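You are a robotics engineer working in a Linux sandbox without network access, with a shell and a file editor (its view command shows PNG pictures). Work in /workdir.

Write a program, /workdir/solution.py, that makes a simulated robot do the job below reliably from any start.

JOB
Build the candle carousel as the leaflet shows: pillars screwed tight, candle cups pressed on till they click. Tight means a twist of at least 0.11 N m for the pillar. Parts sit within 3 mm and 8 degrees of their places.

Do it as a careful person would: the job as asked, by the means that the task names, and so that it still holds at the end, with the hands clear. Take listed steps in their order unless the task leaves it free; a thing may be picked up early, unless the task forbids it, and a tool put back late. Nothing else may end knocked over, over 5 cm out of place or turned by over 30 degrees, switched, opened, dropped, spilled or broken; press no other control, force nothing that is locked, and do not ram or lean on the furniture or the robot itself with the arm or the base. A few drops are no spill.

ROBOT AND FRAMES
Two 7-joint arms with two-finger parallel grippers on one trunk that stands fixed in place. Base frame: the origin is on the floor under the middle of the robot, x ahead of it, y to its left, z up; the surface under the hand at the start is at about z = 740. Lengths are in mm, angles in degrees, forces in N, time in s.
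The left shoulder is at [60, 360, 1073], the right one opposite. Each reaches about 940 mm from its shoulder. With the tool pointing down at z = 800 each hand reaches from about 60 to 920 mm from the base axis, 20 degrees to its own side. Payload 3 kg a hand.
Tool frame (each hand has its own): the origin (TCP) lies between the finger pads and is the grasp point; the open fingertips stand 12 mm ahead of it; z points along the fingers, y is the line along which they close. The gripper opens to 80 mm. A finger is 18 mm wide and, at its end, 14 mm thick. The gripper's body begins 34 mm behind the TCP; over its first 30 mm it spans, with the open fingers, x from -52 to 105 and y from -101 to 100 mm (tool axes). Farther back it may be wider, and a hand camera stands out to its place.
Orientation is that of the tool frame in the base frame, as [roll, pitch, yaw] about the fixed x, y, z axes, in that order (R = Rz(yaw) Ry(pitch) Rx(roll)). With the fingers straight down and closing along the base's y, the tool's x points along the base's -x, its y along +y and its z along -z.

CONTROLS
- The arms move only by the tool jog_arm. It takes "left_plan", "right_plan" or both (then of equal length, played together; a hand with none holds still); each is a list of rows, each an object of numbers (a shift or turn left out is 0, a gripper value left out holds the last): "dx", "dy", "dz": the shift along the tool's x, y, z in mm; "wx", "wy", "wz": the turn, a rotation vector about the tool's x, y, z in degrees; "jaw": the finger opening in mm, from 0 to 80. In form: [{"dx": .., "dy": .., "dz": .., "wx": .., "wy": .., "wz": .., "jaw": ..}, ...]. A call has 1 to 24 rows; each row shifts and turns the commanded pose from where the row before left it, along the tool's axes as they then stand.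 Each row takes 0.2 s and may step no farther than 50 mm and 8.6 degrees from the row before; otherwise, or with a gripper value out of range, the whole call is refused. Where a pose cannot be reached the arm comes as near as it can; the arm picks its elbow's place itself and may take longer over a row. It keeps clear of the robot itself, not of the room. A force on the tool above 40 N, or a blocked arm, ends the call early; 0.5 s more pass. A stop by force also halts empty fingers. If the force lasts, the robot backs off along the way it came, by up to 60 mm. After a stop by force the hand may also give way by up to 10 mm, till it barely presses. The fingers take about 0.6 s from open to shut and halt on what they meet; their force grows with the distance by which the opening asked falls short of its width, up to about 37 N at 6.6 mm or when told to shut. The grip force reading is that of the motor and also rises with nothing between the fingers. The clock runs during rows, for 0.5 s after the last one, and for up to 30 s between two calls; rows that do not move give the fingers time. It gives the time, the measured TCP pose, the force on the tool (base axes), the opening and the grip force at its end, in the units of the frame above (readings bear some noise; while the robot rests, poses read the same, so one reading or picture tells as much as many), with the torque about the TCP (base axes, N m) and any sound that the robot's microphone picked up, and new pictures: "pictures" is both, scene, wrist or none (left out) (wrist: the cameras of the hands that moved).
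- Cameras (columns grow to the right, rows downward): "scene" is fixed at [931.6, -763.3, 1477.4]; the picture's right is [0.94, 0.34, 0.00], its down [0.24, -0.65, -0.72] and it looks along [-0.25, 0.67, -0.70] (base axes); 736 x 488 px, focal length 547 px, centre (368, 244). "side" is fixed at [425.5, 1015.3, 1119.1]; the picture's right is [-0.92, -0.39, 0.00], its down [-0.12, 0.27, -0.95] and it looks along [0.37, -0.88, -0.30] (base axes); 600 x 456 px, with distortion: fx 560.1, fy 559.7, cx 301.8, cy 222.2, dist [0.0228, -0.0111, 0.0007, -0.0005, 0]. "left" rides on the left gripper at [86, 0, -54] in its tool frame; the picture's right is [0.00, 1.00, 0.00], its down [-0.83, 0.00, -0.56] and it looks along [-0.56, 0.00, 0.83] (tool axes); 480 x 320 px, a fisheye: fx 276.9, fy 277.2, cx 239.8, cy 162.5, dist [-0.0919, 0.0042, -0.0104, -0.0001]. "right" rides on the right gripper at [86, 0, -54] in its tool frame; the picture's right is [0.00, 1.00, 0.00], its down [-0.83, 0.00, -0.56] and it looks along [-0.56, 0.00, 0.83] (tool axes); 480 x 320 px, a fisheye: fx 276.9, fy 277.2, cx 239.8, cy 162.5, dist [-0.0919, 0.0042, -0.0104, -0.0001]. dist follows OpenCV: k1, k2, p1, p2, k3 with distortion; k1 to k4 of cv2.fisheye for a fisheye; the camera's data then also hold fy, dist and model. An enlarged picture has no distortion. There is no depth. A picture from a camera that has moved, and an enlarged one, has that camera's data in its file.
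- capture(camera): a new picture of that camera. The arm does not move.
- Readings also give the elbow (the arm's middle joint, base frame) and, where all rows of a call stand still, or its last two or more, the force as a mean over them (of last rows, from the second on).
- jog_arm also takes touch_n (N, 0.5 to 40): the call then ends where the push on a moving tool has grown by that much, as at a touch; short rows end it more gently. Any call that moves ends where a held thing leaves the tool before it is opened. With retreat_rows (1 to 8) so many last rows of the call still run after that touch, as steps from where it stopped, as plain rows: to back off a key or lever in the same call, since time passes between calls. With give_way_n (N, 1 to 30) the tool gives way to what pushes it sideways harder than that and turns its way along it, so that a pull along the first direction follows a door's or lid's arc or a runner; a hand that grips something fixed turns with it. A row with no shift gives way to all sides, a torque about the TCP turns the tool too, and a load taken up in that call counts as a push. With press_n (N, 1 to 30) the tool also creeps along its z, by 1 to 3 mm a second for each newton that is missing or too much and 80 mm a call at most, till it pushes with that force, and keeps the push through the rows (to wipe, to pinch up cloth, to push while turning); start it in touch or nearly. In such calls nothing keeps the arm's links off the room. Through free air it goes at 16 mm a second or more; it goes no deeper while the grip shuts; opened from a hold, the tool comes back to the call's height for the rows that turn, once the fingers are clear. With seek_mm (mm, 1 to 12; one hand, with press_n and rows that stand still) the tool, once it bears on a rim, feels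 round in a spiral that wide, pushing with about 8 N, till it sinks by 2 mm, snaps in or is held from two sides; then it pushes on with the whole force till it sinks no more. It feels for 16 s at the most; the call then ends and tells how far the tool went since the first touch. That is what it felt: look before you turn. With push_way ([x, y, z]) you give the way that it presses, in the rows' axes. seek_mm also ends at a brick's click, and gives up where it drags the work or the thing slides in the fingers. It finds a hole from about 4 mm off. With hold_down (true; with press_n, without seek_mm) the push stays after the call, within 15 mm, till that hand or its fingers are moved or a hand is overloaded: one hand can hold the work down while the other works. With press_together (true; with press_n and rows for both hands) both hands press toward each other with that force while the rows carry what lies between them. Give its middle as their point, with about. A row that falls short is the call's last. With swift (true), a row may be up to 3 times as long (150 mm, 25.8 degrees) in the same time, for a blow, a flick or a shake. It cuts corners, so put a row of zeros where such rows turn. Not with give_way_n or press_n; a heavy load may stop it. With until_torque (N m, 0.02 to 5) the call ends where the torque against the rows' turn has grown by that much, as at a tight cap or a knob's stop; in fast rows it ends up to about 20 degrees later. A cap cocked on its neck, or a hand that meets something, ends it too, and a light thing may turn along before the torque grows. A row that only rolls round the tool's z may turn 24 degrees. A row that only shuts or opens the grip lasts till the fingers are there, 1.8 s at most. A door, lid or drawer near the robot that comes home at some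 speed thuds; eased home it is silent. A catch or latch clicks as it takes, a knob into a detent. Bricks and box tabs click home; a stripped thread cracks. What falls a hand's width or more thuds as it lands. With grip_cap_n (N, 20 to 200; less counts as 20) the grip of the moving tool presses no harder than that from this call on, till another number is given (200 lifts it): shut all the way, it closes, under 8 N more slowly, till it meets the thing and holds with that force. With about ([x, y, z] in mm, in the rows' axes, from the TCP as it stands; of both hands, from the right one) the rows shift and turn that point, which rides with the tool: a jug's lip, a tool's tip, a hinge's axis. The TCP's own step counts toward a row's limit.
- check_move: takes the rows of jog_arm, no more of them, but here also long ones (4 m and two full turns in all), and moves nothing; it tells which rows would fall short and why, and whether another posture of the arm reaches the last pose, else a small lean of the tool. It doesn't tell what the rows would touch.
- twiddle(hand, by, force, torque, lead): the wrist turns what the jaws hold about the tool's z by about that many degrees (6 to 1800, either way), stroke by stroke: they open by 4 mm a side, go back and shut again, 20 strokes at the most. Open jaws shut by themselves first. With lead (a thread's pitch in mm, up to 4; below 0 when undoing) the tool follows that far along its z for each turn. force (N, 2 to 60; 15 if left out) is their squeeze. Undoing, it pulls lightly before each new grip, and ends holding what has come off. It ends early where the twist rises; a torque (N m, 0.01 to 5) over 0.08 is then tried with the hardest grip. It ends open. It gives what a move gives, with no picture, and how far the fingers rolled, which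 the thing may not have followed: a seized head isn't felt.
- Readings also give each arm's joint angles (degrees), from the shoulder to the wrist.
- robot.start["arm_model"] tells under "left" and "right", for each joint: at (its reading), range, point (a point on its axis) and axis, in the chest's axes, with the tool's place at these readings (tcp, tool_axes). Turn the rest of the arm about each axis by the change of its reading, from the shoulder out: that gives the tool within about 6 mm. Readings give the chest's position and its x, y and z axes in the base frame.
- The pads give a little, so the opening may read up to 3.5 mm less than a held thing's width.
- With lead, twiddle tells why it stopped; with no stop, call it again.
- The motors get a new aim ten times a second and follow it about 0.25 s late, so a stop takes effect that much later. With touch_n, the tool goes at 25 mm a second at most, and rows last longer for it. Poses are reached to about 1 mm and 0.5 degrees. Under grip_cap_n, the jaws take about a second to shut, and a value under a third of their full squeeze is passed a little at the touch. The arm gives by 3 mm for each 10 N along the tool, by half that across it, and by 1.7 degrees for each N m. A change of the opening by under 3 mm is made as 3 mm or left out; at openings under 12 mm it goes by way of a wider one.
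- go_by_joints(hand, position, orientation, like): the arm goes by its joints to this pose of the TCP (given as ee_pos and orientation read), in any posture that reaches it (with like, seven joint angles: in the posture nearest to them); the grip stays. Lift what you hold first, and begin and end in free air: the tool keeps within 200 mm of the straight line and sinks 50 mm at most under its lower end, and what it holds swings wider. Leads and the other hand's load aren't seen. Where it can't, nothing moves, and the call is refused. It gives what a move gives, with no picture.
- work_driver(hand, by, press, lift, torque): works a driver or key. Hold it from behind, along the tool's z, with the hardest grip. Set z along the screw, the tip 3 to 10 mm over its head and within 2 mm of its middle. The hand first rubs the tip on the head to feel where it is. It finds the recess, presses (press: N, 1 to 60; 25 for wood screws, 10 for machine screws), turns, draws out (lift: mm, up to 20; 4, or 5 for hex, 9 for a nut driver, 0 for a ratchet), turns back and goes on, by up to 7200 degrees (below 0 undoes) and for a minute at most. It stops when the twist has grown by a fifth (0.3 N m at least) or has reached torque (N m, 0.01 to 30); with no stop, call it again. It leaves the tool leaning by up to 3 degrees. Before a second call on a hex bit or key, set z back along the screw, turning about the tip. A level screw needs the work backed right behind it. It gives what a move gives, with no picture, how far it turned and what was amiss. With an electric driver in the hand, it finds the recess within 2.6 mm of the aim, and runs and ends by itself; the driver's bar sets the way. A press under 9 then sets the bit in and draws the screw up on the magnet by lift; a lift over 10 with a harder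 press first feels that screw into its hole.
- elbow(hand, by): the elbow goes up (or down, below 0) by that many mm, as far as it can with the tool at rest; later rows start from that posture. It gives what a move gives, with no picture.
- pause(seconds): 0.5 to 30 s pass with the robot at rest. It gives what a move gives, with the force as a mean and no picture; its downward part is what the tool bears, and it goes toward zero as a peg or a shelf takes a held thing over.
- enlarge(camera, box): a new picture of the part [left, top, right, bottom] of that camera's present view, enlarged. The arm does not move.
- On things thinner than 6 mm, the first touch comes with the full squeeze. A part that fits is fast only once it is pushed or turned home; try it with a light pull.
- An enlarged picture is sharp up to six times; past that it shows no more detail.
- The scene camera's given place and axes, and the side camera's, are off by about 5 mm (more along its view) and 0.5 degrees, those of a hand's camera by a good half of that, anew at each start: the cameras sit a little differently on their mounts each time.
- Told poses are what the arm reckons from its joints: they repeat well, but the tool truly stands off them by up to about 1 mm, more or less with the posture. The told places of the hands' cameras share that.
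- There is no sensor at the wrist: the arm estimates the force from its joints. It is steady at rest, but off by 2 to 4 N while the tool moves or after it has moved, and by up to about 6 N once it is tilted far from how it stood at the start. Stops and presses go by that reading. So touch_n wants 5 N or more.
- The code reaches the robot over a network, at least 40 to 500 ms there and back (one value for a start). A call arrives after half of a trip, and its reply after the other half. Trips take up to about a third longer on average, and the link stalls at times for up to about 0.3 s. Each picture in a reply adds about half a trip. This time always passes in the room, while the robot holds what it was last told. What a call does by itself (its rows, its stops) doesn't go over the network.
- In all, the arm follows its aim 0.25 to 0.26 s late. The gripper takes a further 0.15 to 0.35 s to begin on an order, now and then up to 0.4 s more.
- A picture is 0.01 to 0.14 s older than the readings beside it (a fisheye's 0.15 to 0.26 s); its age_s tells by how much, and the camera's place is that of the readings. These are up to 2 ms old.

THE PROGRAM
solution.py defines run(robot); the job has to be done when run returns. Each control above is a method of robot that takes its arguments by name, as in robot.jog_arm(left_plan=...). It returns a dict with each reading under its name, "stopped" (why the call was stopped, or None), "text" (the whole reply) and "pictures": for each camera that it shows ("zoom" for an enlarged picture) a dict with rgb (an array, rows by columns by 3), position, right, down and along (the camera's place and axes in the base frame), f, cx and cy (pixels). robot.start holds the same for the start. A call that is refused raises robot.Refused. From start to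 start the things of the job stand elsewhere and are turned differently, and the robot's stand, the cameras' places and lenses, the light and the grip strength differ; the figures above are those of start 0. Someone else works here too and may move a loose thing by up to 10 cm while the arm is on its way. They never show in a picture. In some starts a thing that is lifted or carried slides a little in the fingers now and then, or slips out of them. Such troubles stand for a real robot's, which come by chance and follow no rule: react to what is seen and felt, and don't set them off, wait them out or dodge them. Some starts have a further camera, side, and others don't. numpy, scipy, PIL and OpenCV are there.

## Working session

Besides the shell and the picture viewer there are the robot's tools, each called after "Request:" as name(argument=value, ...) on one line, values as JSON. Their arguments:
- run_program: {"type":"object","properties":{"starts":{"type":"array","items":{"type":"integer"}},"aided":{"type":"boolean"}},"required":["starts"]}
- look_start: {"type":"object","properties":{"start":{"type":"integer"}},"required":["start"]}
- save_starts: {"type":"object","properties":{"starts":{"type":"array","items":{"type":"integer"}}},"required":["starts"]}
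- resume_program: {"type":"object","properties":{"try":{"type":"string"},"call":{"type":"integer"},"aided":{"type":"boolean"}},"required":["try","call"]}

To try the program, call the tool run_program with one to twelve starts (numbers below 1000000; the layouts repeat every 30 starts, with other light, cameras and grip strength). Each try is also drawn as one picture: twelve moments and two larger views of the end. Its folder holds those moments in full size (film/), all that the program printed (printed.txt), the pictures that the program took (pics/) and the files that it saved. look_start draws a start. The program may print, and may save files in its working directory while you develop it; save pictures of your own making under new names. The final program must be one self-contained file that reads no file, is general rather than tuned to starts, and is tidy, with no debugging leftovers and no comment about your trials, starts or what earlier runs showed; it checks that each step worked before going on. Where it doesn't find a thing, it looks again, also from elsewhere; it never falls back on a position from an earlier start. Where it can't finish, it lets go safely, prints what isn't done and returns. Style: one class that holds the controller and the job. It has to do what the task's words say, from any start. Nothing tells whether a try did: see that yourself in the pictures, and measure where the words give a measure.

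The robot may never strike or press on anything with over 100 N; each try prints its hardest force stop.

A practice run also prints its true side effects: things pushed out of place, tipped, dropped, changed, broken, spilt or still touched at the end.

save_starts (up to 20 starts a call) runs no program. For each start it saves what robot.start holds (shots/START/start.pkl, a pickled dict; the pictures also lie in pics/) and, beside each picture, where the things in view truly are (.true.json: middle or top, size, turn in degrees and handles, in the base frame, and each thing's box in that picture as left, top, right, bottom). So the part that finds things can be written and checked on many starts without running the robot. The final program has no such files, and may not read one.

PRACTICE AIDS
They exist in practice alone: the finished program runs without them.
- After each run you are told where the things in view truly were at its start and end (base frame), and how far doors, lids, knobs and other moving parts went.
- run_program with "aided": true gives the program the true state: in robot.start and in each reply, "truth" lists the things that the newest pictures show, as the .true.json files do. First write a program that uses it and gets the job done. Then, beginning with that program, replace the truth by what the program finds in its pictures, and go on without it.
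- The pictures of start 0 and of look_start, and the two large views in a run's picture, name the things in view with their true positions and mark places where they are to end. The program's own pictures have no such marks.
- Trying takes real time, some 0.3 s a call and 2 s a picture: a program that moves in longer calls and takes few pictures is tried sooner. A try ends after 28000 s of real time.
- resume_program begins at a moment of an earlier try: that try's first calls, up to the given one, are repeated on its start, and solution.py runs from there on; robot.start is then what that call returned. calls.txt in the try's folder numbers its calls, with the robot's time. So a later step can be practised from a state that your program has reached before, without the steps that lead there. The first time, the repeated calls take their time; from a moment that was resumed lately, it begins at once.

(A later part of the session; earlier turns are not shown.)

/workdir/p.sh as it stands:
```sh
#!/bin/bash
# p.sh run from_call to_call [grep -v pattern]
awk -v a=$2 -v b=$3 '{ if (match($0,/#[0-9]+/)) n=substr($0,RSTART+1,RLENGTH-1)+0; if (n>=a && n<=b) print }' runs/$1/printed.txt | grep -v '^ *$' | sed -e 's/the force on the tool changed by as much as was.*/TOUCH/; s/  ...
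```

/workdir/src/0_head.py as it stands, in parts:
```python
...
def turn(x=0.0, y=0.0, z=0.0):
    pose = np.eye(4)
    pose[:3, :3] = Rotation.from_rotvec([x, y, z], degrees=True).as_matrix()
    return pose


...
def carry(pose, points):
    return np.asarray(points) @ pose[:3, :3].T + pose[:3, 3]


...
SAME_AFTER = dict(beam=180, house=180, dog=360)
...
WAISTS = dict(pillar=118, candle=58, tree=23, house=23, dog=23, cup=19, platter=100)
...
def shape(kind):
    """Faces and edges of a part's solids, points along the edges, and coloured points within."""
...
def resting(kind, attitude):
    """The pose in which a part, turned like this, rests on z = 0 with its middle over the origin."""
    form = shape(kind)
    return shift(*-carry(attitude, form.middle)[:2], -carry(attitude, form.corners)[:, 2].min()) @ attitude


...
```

View /tmp/m.png

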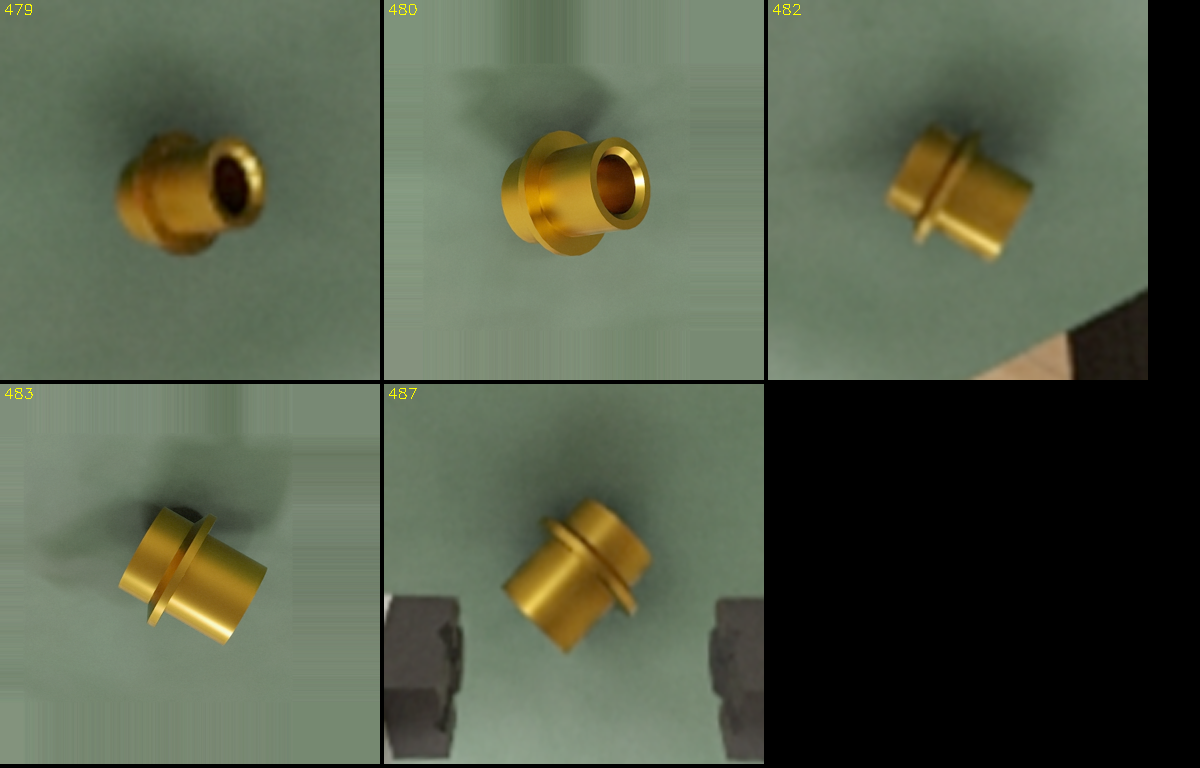

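```bash
cd /workdir; python3 - <<'P'
from dev import *
for kind in list(WAISTS)+['fan','beam']:
    centre = np.mean([point for colour, point in shape(kind).inner if colour != 'table'], 0)
    for face in range(0,360,90 if kind in SAME_AFTER else 360):
        out=[]
        for dz in (-0.2,0,0.2):
            S=np.arange(20,183); h=np.array([carry(resting(kind,turn(y=s)@turn(z=face)),centre*(1,1,1+dz))[2] for s in S])
            out.append([(int(S[k]),round(float(min(h[:k].max(),h[k:].max())-h[k]),1)) for k in range(1,len(S)-1) if h[k]<h[k-1] and h[k]<=h[k+1]])
        print(kind,face,centre.round(1),out)
P
W=175 ./p.sh 034_start208 580 645 'fit \(leaflet\|rack\|base\|candle\)\|glide' | head -70
```

```text
pillar 0 [-0.6  0.4 65.6] [[(90, 41.7), (180, 0.0)], [(90, 54.1), (180, 0.0)], [(90, 52.7), (180, 0.0)]]
candle 0 [ 0.5 -0.1 44.2] [[(90, 29.3)], [(90, 32.8)], [(90, 23.9)]]
tree 0 [-0.3  0.2 21.3] [[(95, 8.6), (180, 0.0)], [(95, 12.6), (180, 0.0)], [(99, 15.7), (180, 0.0)]]
house 0 [-0.4 -0.4 22.3] [[(87, 8.6), (134, 3.2)], [(87, 7.9), (134, 5.9)], [(87, 3.2), (134, 4.5)]]
house 90 [-0.4 -0.4 22.3] [[(90, 10.1), (180, 0.4)], [(91, 12.5), (180, 0.4)], [(91, 8.7), (180, 0.4)]]
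house 180 [-0.4 -0.4 22.3] [[(87, 9.0)], [(87, 8.8), (134, 6.5)], [(87, 4.1), (134, 5.1)]]
house 270 [-0.4 -0.4 22.3] [[(90, 9.7), (180, 0.3)], [(91, 12.1), (180, 0.3)], [(91, 8.4), (180, 0.3)]]
dog 0 [ 1.7  0.2 21.6] [[(84, 8.5), (180, 0.1)], [(84, 12.0), (180, 0.1)], [(84, 10.1), (180, 0.1)]]
dog 90 [ 1.7  0.2 21.6] [[(94, 10.1), (180, 0.2)], [(94, 14.1), (180, 0.2)], [(94, 12.3), (180, 0.2)]]
dog 180 [ 1.7  0.2 21.6] [[(106, 9.6), (180, 0.2)], [(106, 14.4), (180, 0.2)], [(106, 11.9), (180, 0.2)]]
dog 270 [ 1.7  0.2 21.6] [[(94, 10.3), (180, 0.2)], [(94, 14.3), (180, 0.2)], [(94, 12.6), (180, 0.2)]]
cup 0 [ 0.8 -0.4 13.5] [[(67, 1.2), (90, 0.6), (105, 1.0), (180, 0.4)], [(67, 2.2), (105, 3.7), (180, 0.4)], [(105, 2.8), (180, 0.4)]]
platter 0 [ 1.7 -0.4 17.6] [[(106, 5.9)], [(106, 8.0)], [(106, 10.3)]]
fan 0 [-0.5 -0.1 16.7] [[(90, 0.1), (161, 0.6), (180, 0.1)], [(90, 0.1), (161, 0.5), (180, 0.1)], [(161, 0.3), (180, 0.1)]]
beam 0 [-1.2  0.4  6.6] [[(90, 0.2), (180, 2.9)], [(90, 0.2), (180, 2.9)], [(90, 0.1), (180, 2.9)]]
beam 90 [-1.2  0.4  6.6] [[(90, 1.2), (180, 0.4)], [(90, 1.2), (180, 0.4)], [(90, 0.7), (180, 0.4)]]
beam 180 [-1.2  0.4  6.6] [[(90, 0.2), (180, 3.0)], [(90, 0.2), (180, 3.0)], [(90, 0.1), (180, 3.0)]]
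beam 270 [-1.2  0.4  6.6] [[(90, 1.2), (180, 0.4)], [(90, 1.3), (180, 0.4)], [(90, 0.8), (180, 0.4)]]
#580 t1326 fit beam held W q0.61 (857.1 467.8 807.2 | -69.7 l0.2) d [ 0.1 0.3 -0.3] err 1.1 0.8 0.2 yaw 0.3
#580 t1326 fit beam held W q0.68 (857.1 467.7 806.8 | -69.7 l0.3) d [ 0. -0.1 -0.4] err 1.1 0.6 -0.2 yaw 0.3
#580 t1326 fit beam held W q0.68 (857.1 467.7 806.8 | -69.7 l0.3) d [-0. 0. 0.] err 1.1 0.7 -0.2 yaw 0.3
#580 t1326 HELD beam (857.1 467.8 807.2 | -69.7 l0.2) d [ 0.1 0.3 -0.3] err 1.1 0.8 0.2 yaw 0.3
#583 t1338 fit beam held W q0.63 (715.2 414.7 765.4 | -69.5 l0.1) d [ 0.6 0.2 -0.2] err 1.2 0.7 -1.6 yaw 0.5
#583 t1338 fit beam held W q0.66 (715.2 414.6 765.7 | -69.5 l0.4) d [ 0. -0.1 0.4] err 1.2 0.6 -1.3 yaw 0.5
#583 t1338 fit beam held W q0.66 (715.2 414.5 765.8 | -69.6 l0.5) d [-0. -0.1 0.1] err 1.2 0.6 -1.2 yaw 0.4
#583 t1338 HELD beam (715.2 414.7 765.4 | -69.5 l0.1) d [ 0.6 0.2 -0.2] err 1.2 0.7 -1.6 yaw 0.5
 #584 left {'touch_n': 6} [689.7, 482.5, 759.9] F [-1.0, 1.3, 2.4] Mz 0.06 w 21.6 row 11: TOUCH
#586 t1346 RAKED fan True (700.3 346.0 740.0 | 2.3 l0.0)
#586 t1346 ===== work cpu 99
#597 t1378 fit fan W q0.44 (711.6 348.0 740.0 | 9.3 l0.0) d [11.3 2. 0. ] err -0.4 -1.0 -1.0 yaw 0.3
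#597 t1378 fit fan W q0.44 (711.9 348.1 740.0 | 9.4 l0.0) d [-2.1 0.1 0. ] err -0.1 -0.9 -1.0 yaw 0.4
#597 t1378 FOUND fan (711.6 348.0 740.0 | 9.3 l0.0) seen 0.73 err -0.4 -1.0 -1.0 yaw 0.3
#598 t1378 fit fan Z q0.35 (711.0 347.6 740.0 | 8.9 l0.0) d [-0.6 -0.4 0. ] err -1.0 -1.4 -1.0 yaw -0.1
#598 t1378 fit fan Z q0.35 (711.0 347.6 740.0 | 8.9 l0.0) d [ 0. -0. 0.] err -1.0 -1.4 -1.0 yaw -0.1
#598 t1378 fit beam W q0.39 (713.9 414.3 742.2 | -72.2 l0.2) d [-2.1 -0.7 0. ] err -2.1 -1.7 -11.8 yaw -1.2
#598 t1378 fit beam W q0.39 (713.5 414.4 740.0 | 107.9 l0.0) d [-3.5 6.4 0. ] err -2.5 -1.6 -14.0 yaw -1.1
#598 t1378 FOUND beam (713.9 414.3 742.2 | -72.2 l0.2) seen 0.70 err -2.1 -1.7 -11.8 yaw -1.2
#598 t1378 TRUE [('fan wheel', [712.0, 349.0, 766.0], 4)]
#598 t1378 ===== work cpu 109
#610 t1421 fit fan W q0.42 (711.0 347.9 740.0 | 9.3 l0.0) d [-0.1 0.3 0. ] err -1.0 -1.1 -1.0 yaw 0.3
#610 t1421 fit beam W q0.37 (712.9 417.7 742.2 | -71.1 l0.2) d [-1. 3.4 0. ] err -3.1 1.7 -11.8 yaw -0.1
#610 t1421 ===== beam cpu 115
#610 t1421 PICK beam left score 15.6 az 109 tilt -0 (712.9 417.7 742.2 | -71.1 l0.2)
#616 t1440 fit beam W q0.35 (716.6 416.6 742.2 | -70.0 l0.2) d [ 3.6 -1.1 0. ] err 0.6 0.6 -11.8 yaw 1.0
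#620 t1448 fit beam held W q0.26 (718.4 415.9 772.5 | -69.5 l0.1) d [ 2.1 -0.3 0.1] err 0.4 -0.1 -11.5 yaw 0.5
#620 t1448 fit beam held W q0.49 (718.3 415.7 785.4 | -69.5 l10.5) d [-0. -0.2 12.9] err -0.1 0.7 1.3 yaw 0.5
#620 t1448 fit beam held W q0.55 (717.7 415.5 785.8 | -70.1 l10.8) d [-0.6 -0.1 0.5] err -0.7 0.6 1.7 yaw -0.1
#620 t1448 HELD beam (717.7 415.5 785.8 | -70.1 l10.8) d [ 1.4 -0.7 13.5] err -0.7 0.6 1.7 yaw -0.1
#620 t1448 opening 21.3 37.0 joints [-5.9, 41.3, -2.2, 102.8, 2.8, 35.7, -79.7]
#624 t1457 fit beam held W q0.53 (660.6 -32.1 969.4 | 1.4 l0.3) d [0.4 0.3 0. ] err 0.6 0.9 1.4 yaw 0.4
#624 t1457 fit beam held W q0.54 (660.7 -32.1 969.9 | 1.4 l0.7) d [0.1 0. 0.5] err 0.6 0.9 1.9 yaw 0.4
#624 t1457 fit beam held W q0.53 (660.7 -32.0 969.9 | 1.4 l0.7) d [-0. 0. 0.] err 0.6 1.0 1.9 yaw 0.4
#624 t1457 HELD beam (660.6 -32.1 969.4 | 1.4 l0.3) d [0.4 0.3 0. ] err 0.6 0.9 1.4 yaw 0.4
#624 t1457 !!!!! the way the beam sits in the fingers leaves the hand no room
#624 t1457 ===== mishap cpu 122
Looking again, because the way the beam sits in the fingers leaves the hand no room.
#625 t1457 fit beam held W q0.54 (660.6 -32.1 969.3 | 1.3 l0.3) d [ 0. -0. -0.1] err 0.6 0.9 1.3 yaw 0.3
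#625 t1457 fit beam held W q0.54 (660.7 -32.1 969.8 | 1.3 l0.7) d [0.1 0. 0.5] err 0.7 0.9 1.8 yaw 0.3
#625 t1457 fit beam held W q0.54 (660.7 -32.1 969.8 | 1.3 l0.7) d [-0. -0. 0.] err 0.6 0.9 1.8 yaw 0.3
#625 t1457 HELD beam (660.6 -32.1 969.3 | 1.3 l0.3) d [ 0. -0. -0.1] err 0.6 0.9 1.3 yaw 0.3
 #627 left {'touch_n': 6} [622.6, -31.8, 895.3] F [-1.2, 0.0, 1.4] Mz 0.16 w 21.3 row 7: TOUCH
#629 t1473 ===== work cpu 125
#642 t1506 fit fan W q0.58 (711.7 346.7 740.0 | 9.7 l0.0) d [ 0.8 -1.2 0. ] err -0.3 -0.3 0.0 yaw 0.7
#642 t1506 fit beam W q0.33 (659.9 -34.1 887.4 | 0.2 l0.7) d [-0. -3.2 0. ] err -0.2 -2.1 2.4 yaw -0.8
#642 t1506 fit beam W q0.05 (675.0 12.0 740.0 | 108.0 l0.0) d [0. 0. 0.] 
#642 t1506 FOUND beam (659.9 -34.1 887.4 | 0.2 l0.7) seen 0.77 err -0.2 -2.1 2.4 yaw -0.8
#642 t1506 ===== beam cpu 134
#642 t1506 PICK beam right score 18.4 az -180 tilt -1 (659.9 -34.1 887.4 | 0.2 l0.7)
```

```bash
cd /workdir && ls && wc -l src/*.py && cat src/0_head.py
```

```text
__pycache__
b1.py
b1s.py
b2.py
b3.py
b4.py
b5.py
cal.pkl
cases.pkl
dev.py
e1.py
f0.txt
f1.txt
fake.py
final.sh
final_v1.py
hard.pkl
lay.py
lg.py
m_drop.py
m_e1.py
m_full.py
m_part.py
m_rake.py
m_survey.py
m_until.py
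mk.py
mont.py
ov.py
p.sh
pics
prof.out
r1.py
r2.py
r3.py
r4.py
r5.py
r6.py
rect.py
runs
shots
sm.sh
solution.py
src
src_bak1
src_bak2
src_bak3
src_bak4
src_bak5
st1.py
st2.py
start0
sub.py
t1.py
t10.py
t11.py
t12.py
t13.py
t14.py
t15.py
t16.py
t17.py
t18.py
t19.py
t2.py
t20.py
t21.py
t22.py
t23.py
t24.py
t25.py
t26.py
t3.py
t4.py
t4p.py
t5.py
t6.py
t7.py
t8.py
t9.py
v1.py
v10.py
v11.py
v2.py
v3.py
v4.py
v5.py
v6.py
v7.py
v8.py
v9.py
xlib.py
   252 src/0_head.py
   323 src/1_vision.py
    98 src/2_motion.py
   257 src/3_move.py
   672 src/4_job.py
   105 src/9_dev.py
  1707 total
"""Builds the candle carousel in the order of its leaflet.

Lengths are in mm, angles in degrees, poses are 4 x 4 matrices in the base frame.
Every part is a set of convex solids with its origin under the middle of its foot.
The same solids serve to find a part by its colours, to measure it by its edges
and to keep the hands clear of it.
"""
from contextlib import suppress
from functools import lru_cache
from itertools import count, product
from types import SimpleNamespace

import cv2
import numpy as np
from scipy.ndimage import maximum_filter1d
from scipy.spatial import ConvexHull
from scipy.spatial.transform import Rotation


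def shift(x=0.0, y=0.0, z=0.0):
    pose = np.eye(4)
    pose[:3, 3] = x, y, z
    return pose


def turn(x=0.0, y=0.0, z=0.0):
    pose = np.eye(4)
    pose[:3, :3] = Rotation.from_rotvec([x, y, z], degrees=True).as_matrix()
    return pose


def polar(radius, angle, z=0.0):
    return shift(radius * np.cos(np.radians(angle)), radius * np.sin(np.radians(angle)), z)


def pointing(azimuth, tilt=0.0):
    """A hand whose camera is on the side of the azimuth, with its fingers tilted toward that side."""
    return turn(z=azimuth) @ turn(y=-tilt) @ turn(x=180)


def carry(pose, points):
    return np.asarray(points) @ pose[:3, :3].T + pose[:3, 3]


def heading(pose):
    return np.degrees(np.arctan2(pose[1, 0], pose[0, 0]))


def lean(pose):
    return np.degrees(np.arccos(np.clip(pose[2, 2], -1, 1)))


def wrap(angle, period=360):
    return (angle + period / 2) % period - period / 2


def lathe(*profile, at=np.eye(4)):
    """Corners of a round solid from (radius, height) pairs."""
    angles = np.linspace(0, 2 * np.pi, 64 if profile[0][0] > 30 else 24, endpoint=False)
    grow = 1 + (np.pi / len(angles)) ** 2 / 6
    return carry(at, [(grow * r * np.cos(a), grow * r * np.sin(a), z) for r, z in profile for a in angles])


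def mouth(radius, z, at=np.eye(4)):
    """The rim of a hole, as a thin disc."""
    return lathe((radius, z - 0.3), (radius, z), at=at)


def prism(half_width, *side):
    """Corners of a solid from its (x, z) side view."""
    return np.array([(x, y, z) for x, z in side for y in (-half_width, half_width)], float)


def box(xs, ys, zs):
    return np.array(list(product(xs, ys, zs)), float)


STUDS = [polar(70, a, 20) for a in (0, 180)]
PEGS = [polar(88, a, 20) for a in (45, 135, 315, 225)]
RINGS = {'tree': polar(34, 150, 6), 'house': polar(34, 30, 6), 'dog': polar(34, 270, 6)}
HOLDERS = [shift(x, 0, 8) for x in (-112, -70, -28, 14)]
SPIKES = [shift(x, 0, 8) for x in (62, 112)]
FOOT = ('pale', lathe((11, 0), (11, 8)))
BLADE = carry(shift(z=15) @ turn(x=31), [(x, s * y, z) for x, y in ((14, 4.5), (78, 17), (85, 9))
                                         for s in (-1, 1) for z in (-1, 1)])
SOLIDS = {
    'base': [('brown', lathe((110, 0), (110, 17), (107, 20))), ('brass', lathe((12, 20), (12, 24))),
             ('steel', lathe((4, 24), (4, 40), (2, 43)))]
            + [('steel', lathe((3, 0), (3, 12), at=p)) for p in STUDS]
            + [('brass', lathe((3, 0), (3, 6.2), (2, 7.4), at=p)) for p in PEGS],
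    'pillar': [('pale', lathe((11, 0), (11, 15), (7.5, 20))),
               ('pale', lathe((7.5, 20), (9.5, 30), (9.5, 105), (7, 113))),
               ('pale', lathe((7, 113), (11, 119), (11, 125))), ('pale', lathe((4, 125), (4, 140), (2, 143)))],
    'platter': [('white', lathe((50, 0), (50, 6))), ('pale', lathe((9, 6), (9, 31), (4, 38))),
                ('brass', lathe((4, 38), (4, 167), (2, 170)))]
               + [('white', s) for p in RINGS.values() for s in (lathe((15, 0), (15, 6), at=p), mouth(13.4, 6, p))],
    'ring': [('white', lathe((15, 0), (15, 6))), ('white', mouth(13.4, 6))],
    'tree': [FOOT, ('green', lathe((12, 11), (7, 23.5))), ('green', lathe((11, 23.5), (6, 36))),
             ('green', lathe((9, 36), (0.7, 52)))],
    'house': [FOOT, ('red', prism(9, (-10, 8), (10, 8), (10, 31), (0, 41.3), (-10, 31))),
              ('white', prism(10.6, (-12.8, 30), (-11.5, 28.7), (0, 41), (0, 43))),
              ('white', prism(10.6, (12.8, 30), (11.5, 28.7), (0, 41), (0, 43))),
              ('black', prism(9.3, (-5, 8.5), (5, 8.5), (5, 20), (0, 24), (-5, 20)))],
    'dog': [FOOT, ('brown', prism(7, (-10, 8), (9, 8), (8, 33.5), (-1.5, 33.5), (-11, 16))),
            ('brown', prism(7, (-2, 34), (9, 33.5), (15, 37), (15, 41.5), (8.4, 47), (-2, 47))),
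            ('red', box((-2, 9), (-7.4, 7.4), (30.5, 33.5))), ('black', box((-1.7, 4), (-8.2, 8.2), (34.4, 46.2)))],
    'cup': [('brass', lathe((11, 0), (11, 7.3))), ('brass', lathe((11, 7.3), (15, 9.4), (15, 11.4))),
            ('brass', lathe((10.5, 11.4), (10.5, 28))), ('brass', mouth(8.2, 28))],
    'candle': [('red', lathe((6.5, 0), (6.5, 70), (2, 76))), ('white', lathe((0.6, 76), (0.6, 83)))],
    'beam': [('brown', box((-85, 85), (-11, 11), (0, 12))), ('brown', mouth(5.25, 12))]
            + [('brown', mouth(4.75, 12, shift(x))) for x in (-70, 70)],
    'fan': [('pale', lathe((15, 0), (15, 25), (8, 29))), ('red', lathe((8, 29), (8, 47), (5, 50)))]
           + [('pale', carry(turn(z=a), BLADE)) for a in range(0, 360, 45)],
    'rack': [('pale', box((-134, 134), (-24, 24), (0, 8)))]
            + [('pale', lathe((2.3, 0), (2.3, 12), at=p)) for p in SPIKES]
            + [('pale', s) for p in HOLDERS for s in (lathe((12, 0), (12, 18), at=p), mouth(7.5, 18, p))],
    'leaflet': [('white', prism(212, (0, 0), (148, 260), (149, 259), (1, 0))),
                ('white', box((2, 190), (-212, 212), (0, 1)))],
    'pad': [('black', np.r_[box((-8.8, 8.8), (0, 9.5), (-5.5, 9.7)), box((-6, 6), (0, 9.5), (12,))])],
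    'finger': [('steel', box((-8.8, 8.8), (9.8, 14), (-5.5, 12))),
               ('steel', np.r_[box((-8.5, 8.5), (7.6, 14), (-5.6,)), box((-11, 11), (14, 26), (-23, -36))])],
    'palm': [('white', np.r_[box((-21, 21), (-100, 100), (-34,)), box((-32, 32), (-100, 100), (-100, -75))])],
    'wrist': [('black', box((-52, -30), (-15, 15), (-85, -43))),
              ('black', carry(shift(93, 0, -66) @ turn(y=-34), box((-14, 14), (-14, 14), (-14, 14)))),
              ('black', prism(10, (28, -101), (28, -84), (82, -63), (88, -82))),
              ('white', lathe((46, -195), (46, -100))), ('black', box((-30, 30), (-104, 104), (-145, -85)))],
}
# Each colour is a stretch in (log red/green, log blue/green, log brightness) against the table's, and its scatter.
COLOURS = {
    'table': ((0, 0, 0.15), (0, -0.03, -0.7), (0.06, 0.08, 0.3)),
    'white': ((0.23, 0.15, 0.8), (0.23, 0.12, 0.1), (0.06, 0.07, 0.3)),
    'pale': ((0.32, -0.03, 0.5), (0.45, -0.35, -0.2), (0.05, 0.08, 0.3)),
    'brown': ((0.45, 0.05, 0.05), (0.8, -0.55, -1.0), (0.08, 0.1, 0.4)),
    'brass': ((0.35, -0.6, 0), (0.75, -2.2, -1.5), (0.15, 0.18, 0.8)),
    'green': ((-0.3, -0.35, -0.6), (-0.62, -0.58, -0.9), (0.1, 0.15, 0.6)),
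    'red': ((1.05, -0.1, -0.4), (1.7, -0.1, -1.0), (0.13, 0.25, 0.6)),
}
OTHER, HIDDEN = len(COLOURS), len(COLOURS) + 1
KINDS = ('leaflet', 'base', 'platter', 'fan', 'rack', 'beam', 'cup', 'cup', 'cup', 'cup', 'tree', 'house', 'dog')
# The turns at which a part is looked for, and the turn after which its outline repeats.
TURNS = dict(leaflet=range(-42, 43, 6), fan=range(0, 45, 5), rack=range(0, 360, 5), beam=range(0, 180, 6),
             house=(0, 60, 120), dog=range(0, 360, 60))
PERIODS = dict(base=180, platter=120, fan=45, house=180, dog=360)
# The ways to hold each part: (height, azimuth, tilt, offset toward the azimuth). The rough ones only serve to set
# it down somewhere handier. SAME_AFTER gives the turn that makes no difference to a part that isn't round.
SQUARE = [(25, a, t, 0) for t in (0, -15, -30, -36, 15, 30) for a in range(0, 360, 90)]
GRASPS = {
    'base': [(38, 0, t, 0) for t in (0, -10, -20, -30)],
    'pillar': [(117, 0, t, 0) for t in (0, -10, -20)],
    'platter': [(148, 0, 0, 0)] + [(152, 0, t, 0) for t in (-10, -20)],
    'tree': [(24, 0, t, 0) for t in (0, -15, -30, -36)],
    'house': [way for way in SQUARE if way[1] < 180],
    'dog': SQUARE,
    'cup': [(24.5, 0, 0, 0)] + [(26.5, 0, t, 0) for t in (-10, -20, -30, 15, 30)],
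    'candle': [(55, 0, t, 0) for t in (0, -10)] + [(58, 0, t, 0) for t in (-20, -30, 15, 30)],
    'beam': [(14, 0, 0, x) for x in (-36, 36)],
    'fan': [(43, 0, 0, 0)] + [(44.5, 0, t, 0) for t in (-10, -20)],
}
STRETCHED = [(25, 0, t, 0) for t in (20, 33, 43)] + [(26, 0, 43, x) for x in (-5, -9)]
ASKEW = [(h, a, t, x) for h, _, t, x in [(25, 0, 0, 0), *STRETCHED] for a in range(0, 360, 15)]
ROUGH = dict(tree=STRETCHED, cup=[(27.5, 0, 43, x) for x in (0, -5, -9)], dog=ASKEW,
             house=[way for way in ASKEW if way[1] < 180],
             fan=[(45, 0, -32, 2), (45, 0, 33, -2), (46, 0, 43, -4), (46, 0, 43, -8)], candle=[(62, 0, -42, 2)],
             pillar=[(121, 0, -35, 0)], platter=[(158, 0, -35, 0)],
             beam=[(18, 0, t, x) for t in (0, 20, 33, 43) for x in (0, -72)])
SAME_AFTER = dict(beam=180, house=180, dog=360)
# Where along its axis a part that has fallen over is taken.
WAISTS = dict(pillar=118, candle=58, tree=23, house=23, dog=23, cup=19, platter=100)
# How deep each part goes into or over its seat, how high it may stop and still have entered, and how wide it is held.
DEPTHS = dict(pillar=12, platter=19, tree=6, house=6, dog=6, cup=8, candle=18, beam=49, fan=18)
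ENTERED = dict(pillar=7, platter=6, tree=3, house=3, dog=3, cup=5, candle=6, beam=4, fan=6)
WIDTHS = dict(base=8, pillar=22, platter=8, tree=24, house=26, dog=22, cup=24, candle=13, beam=22, fan=16)
# Shifts, toward the hand's camera and across, for one try after another at a seat.
PECKS = ((0, 0), (-1.3, 0), (1.3, 0), (-2.6, 0), (0, 1.2), (0, -1.2), (2.6, 0))
TIGHT = 0.115
HANDS = dict(left=1, right=-1)
NOWHERE = shift(x=-1000)
MARGINS = (1.5, 3, 4.5, 7.5, 12)
CELL, CORNER, EXTENT = 1.5, np.array([390.0, -825.0]), (1100, 580)


@lru_cache(None)
def shape(kind):
    """Faces and edges of a part's solids, points along the edges, and coloured points within."""
    planes, firsts, edges, sides, dots, inner = [], [], [], [], [], []
    hulls = [ConvexHull(corners) for _, corners in SOLIDS[kind]]
    random = np.random.default_rng(0)
    for (colour, corners), hull in zip(SOLIDS[kind], hulls):
        first_edge = len(edges)
        firsts.append(sum(map(len, planes)))
        planes.append(np.unique(hull.equations.round(4), axis=0))
        for face, others in enumerate(hull.neighbors):
            for k, other in enumerate(others):
                if other > face and hull.equations[face, :3] @ hull.equations[other, :3] < 0.9999:
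                    edges.append(corners[np.delete(hull.simplices[face], k)])
                    sides.append(hull.equations[[face, other]])
        lines = [np.linspace(a, b, 2 + int(np.linalg.norm(b - a) / 4)) for a, b in edges[first_edge:]]
        dots.append(np.concatenate(lines))
        if colour in COLOURS:
            number = int(150 * hull.area / sum(h.area for h in hulls))
            mixed = random.beta(0.5, 0.5, (number, 1))
            points = mixed * random.choice(dots[-1], number) + (1 - mixed) * random.choice(dots[-1], number)
            inner += [(colour, p) for p in 0.85 * points + 0.15 * corners.mean(0)]
    corners, sides = np.concatenate([c for _, c in SOLIDS[kind]]), np.array(sides)
    middle = (corners.min(0) + corners.max(0)) / 2
    if kind in ('house', 'dog', 'tree', 'cup'):
        inner += [('table', p) for p in lathe((28, 0), (32, 0))]
    return SimpleNamespace(planes=np.concatenate(planes), firsts=firsts, edges=np.array(edges), sides=sides,
                           sharp=(sides[:, 0, :3] * sides[:, 1, :3]).sum(1) < 0.88, corners=corners,
                           dots=dots, inner=inner, middle=middle, radius=np.linalg.norm(corners - middle, axis=1).max())


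@lru_cache(None)
def skin(kind):
    """Points about 5 mm apart all over a part's surface."""
    points = list(shape(kind).dots)
    for _, corners in SOLIDS[kind]:
        planes = ConvexHull(corners).equations
        grid = box(*(np.arange(low, high, 5) for low, high in zip(corners.min(0), corners.max(0))))
        gaps = grid @ planes[:, :3].T + planes[:, 3]
        points.append((grid - planes[gaps.argmax(1), :3] * gaps.max(1)[:, None])[abs(gaps.max(1) + 2.5) < 2.6])
    points = np.concatenate(points)
    return points[np.unique((points / 4).round(), axis=0, return_index=True)[1]]


def resting(kind, attitude):
    """The pose in which a part, turned like this, rests on z = 0 with its middle over the origin."""
    form = shape(kind)
    return shift(*-carry(attitude, form.middle)[:2], -carry(attitude, form.corners)[:, 2].min()) @ attitude


def fallen_poses(kind):
    """The ways in which a part comes to rest when it has fallen over, each in all its turns."""
    centre = np.mean([point for colour, point in shape(kind).inner if colour != 'table'], 0)
    for face in range(0, 360, 90 if kind in SAME_AFTER else 360):
        lying = min((resting(kind, turn(y=slant) @ turn(z=face)) for slant in range(84, 108)),
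                    key=lambda pose: carry(pose, centre)[2])
        yield [turn(z=angle) @ lying for angle in range(0, 360, 6 if shape(kind).radius > 35 else 15)]
    if kind == 'cup':
        yield [resting(kind, turn(y=180))]


def corners_of(item):
    return carry(item.pose, shape(item.kind).corners)


def new_part(kind, pose, holder=None, serials=count()):
    """A thing in the room. Its holder is the part that it stands in or on, if that isn't the table."""
    return SimpleNamespace(serial=next(serials), kind=kind, pose=pose, holder=holder,
                           fast=False, doubtful=False, shaken=False)
```

```bash
cd /workdir && cat src/3_move.py
```

```text
    # ------------------------------------------------------------------ moving

    def tool(self, hand):
        pose = shift(*self.reading[hand + '_ee_pos'])
        pose[:3, :3] = Rotation.from_euler('xyz', self.reading[hand + '_orientation'], degrees=True).as_matrix()
        return pose

    def jog(self, hand, rows, **options):
        """Plays rows, and returns why they were stopped, or None."""
        for first in range(0, len(rows), 24):
            self.reading.update(self.robot.jog_arm(**{hand + '_plan': rows[first:first + 24]}, **options))
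            if self.reading['stopped']:
                break
        off = np.linalg.inv(self.aims[hand]) @ self.tool(hand)
        if self.reading['stopped'] or 'press_n' in options or np.linalg.norm(off[:3, 3]) > 4:
            self.aims[hand] = self.tool(hand)
        if self.held and hand == self.active:
            self.put_at(self.held, self.tool(hand) @ np.linalg.inv(self.grasp))
        return self.reading['stopped']

    def move(self, hand, poses, pace=45, **options):
        """Goes straight from pose to pose, by `pace` mm a row at most."""
        rows = []
        for pose in poses:
            change = np.linalg.inv(self.aims[hand]) @ pose
            way, spin = change[:3, 3], Rotation.from_matrix(change[:3, :3]).as_rotvec(degrees=True)
            number = int(max(np.linalg.norm(way) / pace, np.linalg.norm(spin) / 8)) + 1
            for k in range(number):
                step = np.r_[way @ turn(*spin * k / number)[:3, :3], spin] / number
                rows.append(dict(zip(('dx', 'dy', 'dz', 'wx', 'wy', 'wz'), step.tolist())))
            self.aims[hand] = pose
        return self.jog(hand, rows, **options)

    def glide(self, hand, poses, pace=45, **options):
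        """A move through free air, which ends at rest on its last pose."""
        for way in (poses, poses[-1:], poses[-1:]):
            if self.move(hand, [*way, poses[-1], poses[-1]], pace, **options):
                raise RuntimeError(f'the {hand} hand was stopped on its way: {self.reading["stopped"]}')
            if np.linalg.norm((self.tool(hand) - poses[-1])[:3, 3]) < 2:
                return
            self.aims[hand] = self.tool(hand)
        raise RuntimeError(f'the {hand} hand does not reach its goal')

    def jaws(self, hand, opening, **options):
        self.jog(hand, [{'jaw': opening}], **options)
        return self.reading[hand + '_opening']

    def headroom(self, hand, tools, joints, margin):
        """How far each tool pose must rise for the hand and its load to clear all else."""
        load = self.stack(self.held) if self.held and hand == self.active else []
        body = np.concatenate([self.hand_body(self.reading[hand + '_opening']),
                               *(carry(np.linalg.inv(self.tool(hand)) @ item.pose, skin(item.kind)) for item in load)])
        return self.lifts_needed(hand, tools, joints, body, self.relief(self.besides(*load), [margin]))[0]

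    def travel(self, hand, goal, least=0.0):
        """Goes over everything to the lowest clear pose that lies at least so high above the goal."""
        ends = self.postures(hand, goal[None])[0]
        goal = shift(z=max(least, self.headroom(hand, goal[None], ends, 7.5)[0])) @ goal
        now, end = np.array(self.reading[hand + '_joint angles']), self.postures(hand, goal[None])[0][0]
        joints = np.linspace(now, end, 4 + 3 * int((abs(end - now) / (3, 3, 5, 4, 6, 6, 6.5)).max()))
        path = self.chain(hand, joints)[0]
        path[0], path[-1] = self.aims[hand], goal
        heights = maximum_filter1d(path[:, 2, 3] + np.maximum(self.headroom(hand, path, joints, 12) + 8, 0), 11)
        path[:, 2, 3] = np.minimum(np.maximum.accumulate(heights), np.maximum.accumulate(heights[::-1])[::-1])
        self.glide(hand, [path[0], *path[::3], path[-1], goal])

    def lookout(self, hand, straight_down):
        """Where a hand looks over the table from. Each survey looks from other places than the one before."""
        side = HANDS[hand] * (330, 240, 420)[self.surveys % 3]
        return shift(720, side, 1050) @ pointing(0, 34) if straight_down else shift(620, side, 1100) @ pointing(180)

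    def park(self, hand):
        self.travel(hand, shift(450, 540 * HANDS[hand], 1080) @ pointing(90 * HANDS[hand]))

    def use(self, hand):
        """Gives one hand the table to itself."""
        for other in HANDS:
            if other != hand and self.active in (None, other):
                self.park(other)
        self.active = hand

    def press(self, hand, force, rows, **options):
        """Presses straight down while the rows run."""
        down = (-self.tool(hand)[2, :3]).tolist()
        return self.jog(hand, rows, press_n=force, push_way=down, **options)

    # ------------------------------------------------------------------ looking

    def view_from(self, hand, picture):
        fingers = self.hand_parts(self.tool(hand), self.reading[hand + '_opening'])
        return self.make_view(picture, self.corrections[hand], fingers)

    def wide_view(self, hand):
        view = self.view_from(hand, self.robot.capture(camera=hand)['pictures'][hand])
        if hand not in self.greens:
            self.greens[hand] = self.table_colour(view)
        return self.label(view, self.greens[hand])

    def close_view(self, hand, points):
        """An enlarged picture round these points."""
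        lens = self.lenses[hand]
        pixels = self.fisheye(lens, carry(np.linalg.inv(self.tool(hand) @ self.mounts[hand]), points))
        half = np.clip(np.ptp(pixels, axis=0).max() / 2 + 12, 40, 158)
        middle = np.clip((pixels.min(0) + pixels.max(0)) / 2, half, np.array(lens['rgb'].shape[1::-1]) - half)
        frame = [round(edge) for edge in (*(middle - half), *(middle + half))]
        return self.view_from(hand, self.robot.enlarge(camera=hand, box=frame)['pictures']['zoom'])

    def calibrate(self, hand):
        """Finds how the hand's camera truly sits, from where it sees the open pads."""
        self.jaws(hand, 80)
        views = [self.close_view(hand, carry(self.tool(hand), box((-4, 16), (side * 36, side * 56), (-12, 8))))
                 for side in (-1, 1)]
        fingers, camera = views[0].screens, views[0].camera
        for view in views:
            view.screens = []
        before = fingers[0].pose
        if self.fit(fingers[:2], views, (6, 6, 11, 0, 0, 0.6), fingers[2:], camera) > 0.2:
            self.corrections[hand] = np.linalg.inv(camera) @ before @ np.linalg.inv(fingers[0].pose) @ camera

    def locate(self, item, views, spread, frame=None, starts=(np.eye(4),), focus=None):
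        """Fits a part, with what is fast on it, from the best of these first steps. Returns support and pose."""
        body, options = [item] + [other for other in self.parts if other.holder is item and other.fast], []
        frame = shift(*carry(item.pose, shape(item.kind).middle)) if frame is None else frame
        for start in starts:
            trial = [new_part(other.kind, frame @ start @ np.linalg.inv(frame) @ other.pose) for other in body]
            tries = 1500 // len(starts) + 200
            support = self.fit(trial, views, spread, self.besides(*body), frame @ start, tries, focus)
            options.append((support, trial[0].pose if support > 0.06 else item.pose))
        return max(options, key=lambda option: option[0])

    def measure(self, item, *details, **options):
        """Locates a part and notes its pose. What stands on it goes along."""
        support, pose = self.locate(item, *details, **options)
        self.put_at(item, pose)
        return support

    def orient(self, item, views, within=180, off=6):
        """Finds where a part is and how it is turned, within so many mm and degrees of what is thought."""
        within = min(within, PERIODS[item.kind] // 2)
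        if item.kind == 'base':
            support = self.measure(item, views, (off, off, 0, 0, 0, 0))
            self.put_at(item, self.spot_studs(item, views[0], within))
            return support
        starts = [turn(z=angle) for angle in range(-within, within + 1, 15)]
        self.measure(item, views, (off, off, 0, 0, 0, 10), starts=starts)
        return self.measure(item, views, (2, 2, 0, 0, 0, 8))

    def spot_studs(self, base, view, within):
        """The turn of the base that lays its studs and pegs on the spots that stand out most from the wood."""
        poses = [base.pose @ turn(z=angle) for angle in np.arange(-within, within, 0.5)]
        spots = np.array([carry(pose, [seat[:3, 3] + (0, 0, 4) for seat in STUDS + PEGS]) for pose in poses])
        scale = view.focal / np.linalg.norm((view.camera - base.pose)[:3, 3])
        wood = np.log(cv2.medianBlur(np.uint8(view.rgb), 2 * int(9 * scale) + 1) + np.float32(8))
        odd = np.linalg.norm(cv2.GaussianBlur(np.log(view.rgb + 8), (0, 0), 0.7) - wood, axis=2)
        pixels = self.project(view, spots)
        odd = np.sqrt(self.sample(cv2.GaussianBlur(odd, (0, 0), 1.5 * scale), pixels))
        seen = self.in_frame(view, pixels)
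        seen &= self.in_sight(view, spots.reshape(-1, 3), self.besides(base) + view.screens).reshape(seen.shape)
        return poses[np.argmax((odd - np.median(odd[seen])) * seen @ (1.5, 1.5, 1, 1, 1, 1))]

    def measure_spin(self, view):
        """Finds how the platter is turned on its pin."""
        platter = self.the('platter')
        support, pose = self.locate(platter, [view], (2, 2, 0, 0, 0, 10))
        self.put_at(platter, platter.pose @ turn(z=heading(pose) - heading(platter.pose)))
        return support

    def seen(self, item, views):
        return self.likeness(item, views, self.besides(item))

    def glance(self, hand):
        """A wide view, in which every part has to stand where it is thought to."""
        view = self.wide_view(hand)
        for item in self.besides(self.held):
            if np.linalg.norm((item.pose - view.camera)[:3, 3]) < 400 and self.seen(item, [view]) < -0.25:
                item.doubtful = True
                raise RuntimeError(f'the {item.kind} is no longer where it was')
        return view

    def survey(self):
        """Looks over the table from four places, and finds whatever is not where it was."""
        views, self.surveys = [], self.surveys + (self.inland is not None)
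        for straight_down, hand in product((False, True), sorted(HANDS, key=lambda hand: hand != self.active)):
            self.travel(hand, self.lookout(hand, straight_down))
            if hand not in self.greens:
                self.calibrate(hand)
            views.append(self.wide_view(hand))
        self.active = None
        self.find_table(views)
        for item in self.parts:
            item.doubtful |= not item.holder and self.seen(item, views) < 0.25
        for item in sorted(self.parts, key=lambda item: item.holder is not None):
            if not item.fast and (item.doubtful or item.holder and self.seen(item, views) < -0.05):
                item.shaken = item.kind in WAISTS and item.pose[2, 3] > 0 and len(self.stack(item)) == 1
                self.find(item, views)
                if item.kind in PERIODS and not item.holder and lean(item.pose) < 45:
                    view = self.close_view('left' if item.pose[1, 3] > 0 else 'right', corners_of(item))
                    self.orient(item, [view], 180 if len(self.stack(item)) == 1 else 18)
            elif not item.holder:
                self.measure(item, views, (5, 5, 0, 0, 0, 4))
            item.doubtful = False
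        for item in self.parts:
            if item.shaken and not item.holder:
                self.inspect(item)
            item.shaken = False

    @staticmethod
    def distances(point):
        """How far each spot of the table's map is from a point."""
        rows, columns = np.indices((EXTENT[1] // 2, EXTENT[0] // 2)) * 2 * CELL
        return np.hypot(CORNER[0] + rows - point[0], CORNER[1] + columns - point[1])

    def find(self, item, views, within=np.inf):
        """Searches the table for a part, within so far of where it was. One that was shaken may have fallen over."""
        stack, before, small = self.stack(item), item.pose, shape(item.kind).radius < 35
        known = self.besides(*stack, *(upper for other in self.parts if other.doubtful for upper in self.stack(other)))
        region = (self.inland > 14) & (self.distances(corners_of(item).mean(0)) < within)
        families = [[turn(z=angle) for angle in TURNS.get(item.kind, range(0, 360, 6) if len(stack) > 1 else (0,))]]
        families += fallen_poses(item.kind) if item.shaken else []
        poses = [self.search(stack, shift(z=self.table) @ family, views, known, region) for family in families]
        options, off = [], 5 if small else 25 if item.kind == 'leaflet' else 7
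        for pose in [before, *poses]:
            self.put_at(item, pose)
            faces = small and not item.holder and (item.kind in SAME_AFTER or 45 < lean(pose) < 150)
            starts = [turn(z=angle) for angle in range(0, 360, 15 if faces else 360)]
            support = self.measure(item, views, (off, off, 0, 0, 0, 8), starts=starts)
            options.append((self.seen(item, views) + support + 0.05 * (pose is before), item.pose, pose is before))
        score, pose, stayed = max(options, key=lambda option: option[0])
        self.put_at(item, before if score <= 0.5 or stayed and item.holder else pose)
        if score <= 0.5:
            item.doubtful = True
            raise RuntimeError(f'the {item.kind} is not to be seen')
        item.holder = item.holder if stayed else None

    def inspect(self, item):
        """Looks at a part from two sides, from near by, to tell how it stands or lies and which way it faces."""
        ways, spot = list(product(HANDS, (60, 110, 170))), shift(*corners_of(item).mean(0)[:2], self.table)
        height = max(125, corners_of(item)[:, 2].max() - self.table + 30)
        tools = np.array([[spot @ polar(back, angle, height) @ pointing(angle, -10) for angle in range(0, 360, 15)]
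                          for _, back in ways])
        maps = self.relief(self.parts)
        eases = np.array([self.ease(hand, row, 60, maps) * (1 - back / 400) for (hand, back), row in zip(ways, tools)])
        both = np.minimum(eases, np.roll(eases, -4, 1)) + 0.01 * eases
        k, first = np.unravel_index(both.argmax(), both.shape)
        hand, wide, close = ways[k][0], [], []
        self.use(hand)
        for turn_of_view in [index % 24 for index in (first, first + 4) if eases[k, index % 24]]:
            self.travel(hand, tools[k, turn_of_view])
            wide.append(self.wide_view(hand))
            self.find(item, wide, 130)
            close.append(self.close_view(hand, corners_of(item)))
        if lean(item.pose) > 45:
            self.measure(item, wide + close, (3, 3, 8, 8, 8, 6))
        elif close and item.kind in PERIODS and self.orient(item, close) < 0.15:
            item.doubtful = True
            raise RuntimeError(f'the {item.kind} does not look as it should')
```

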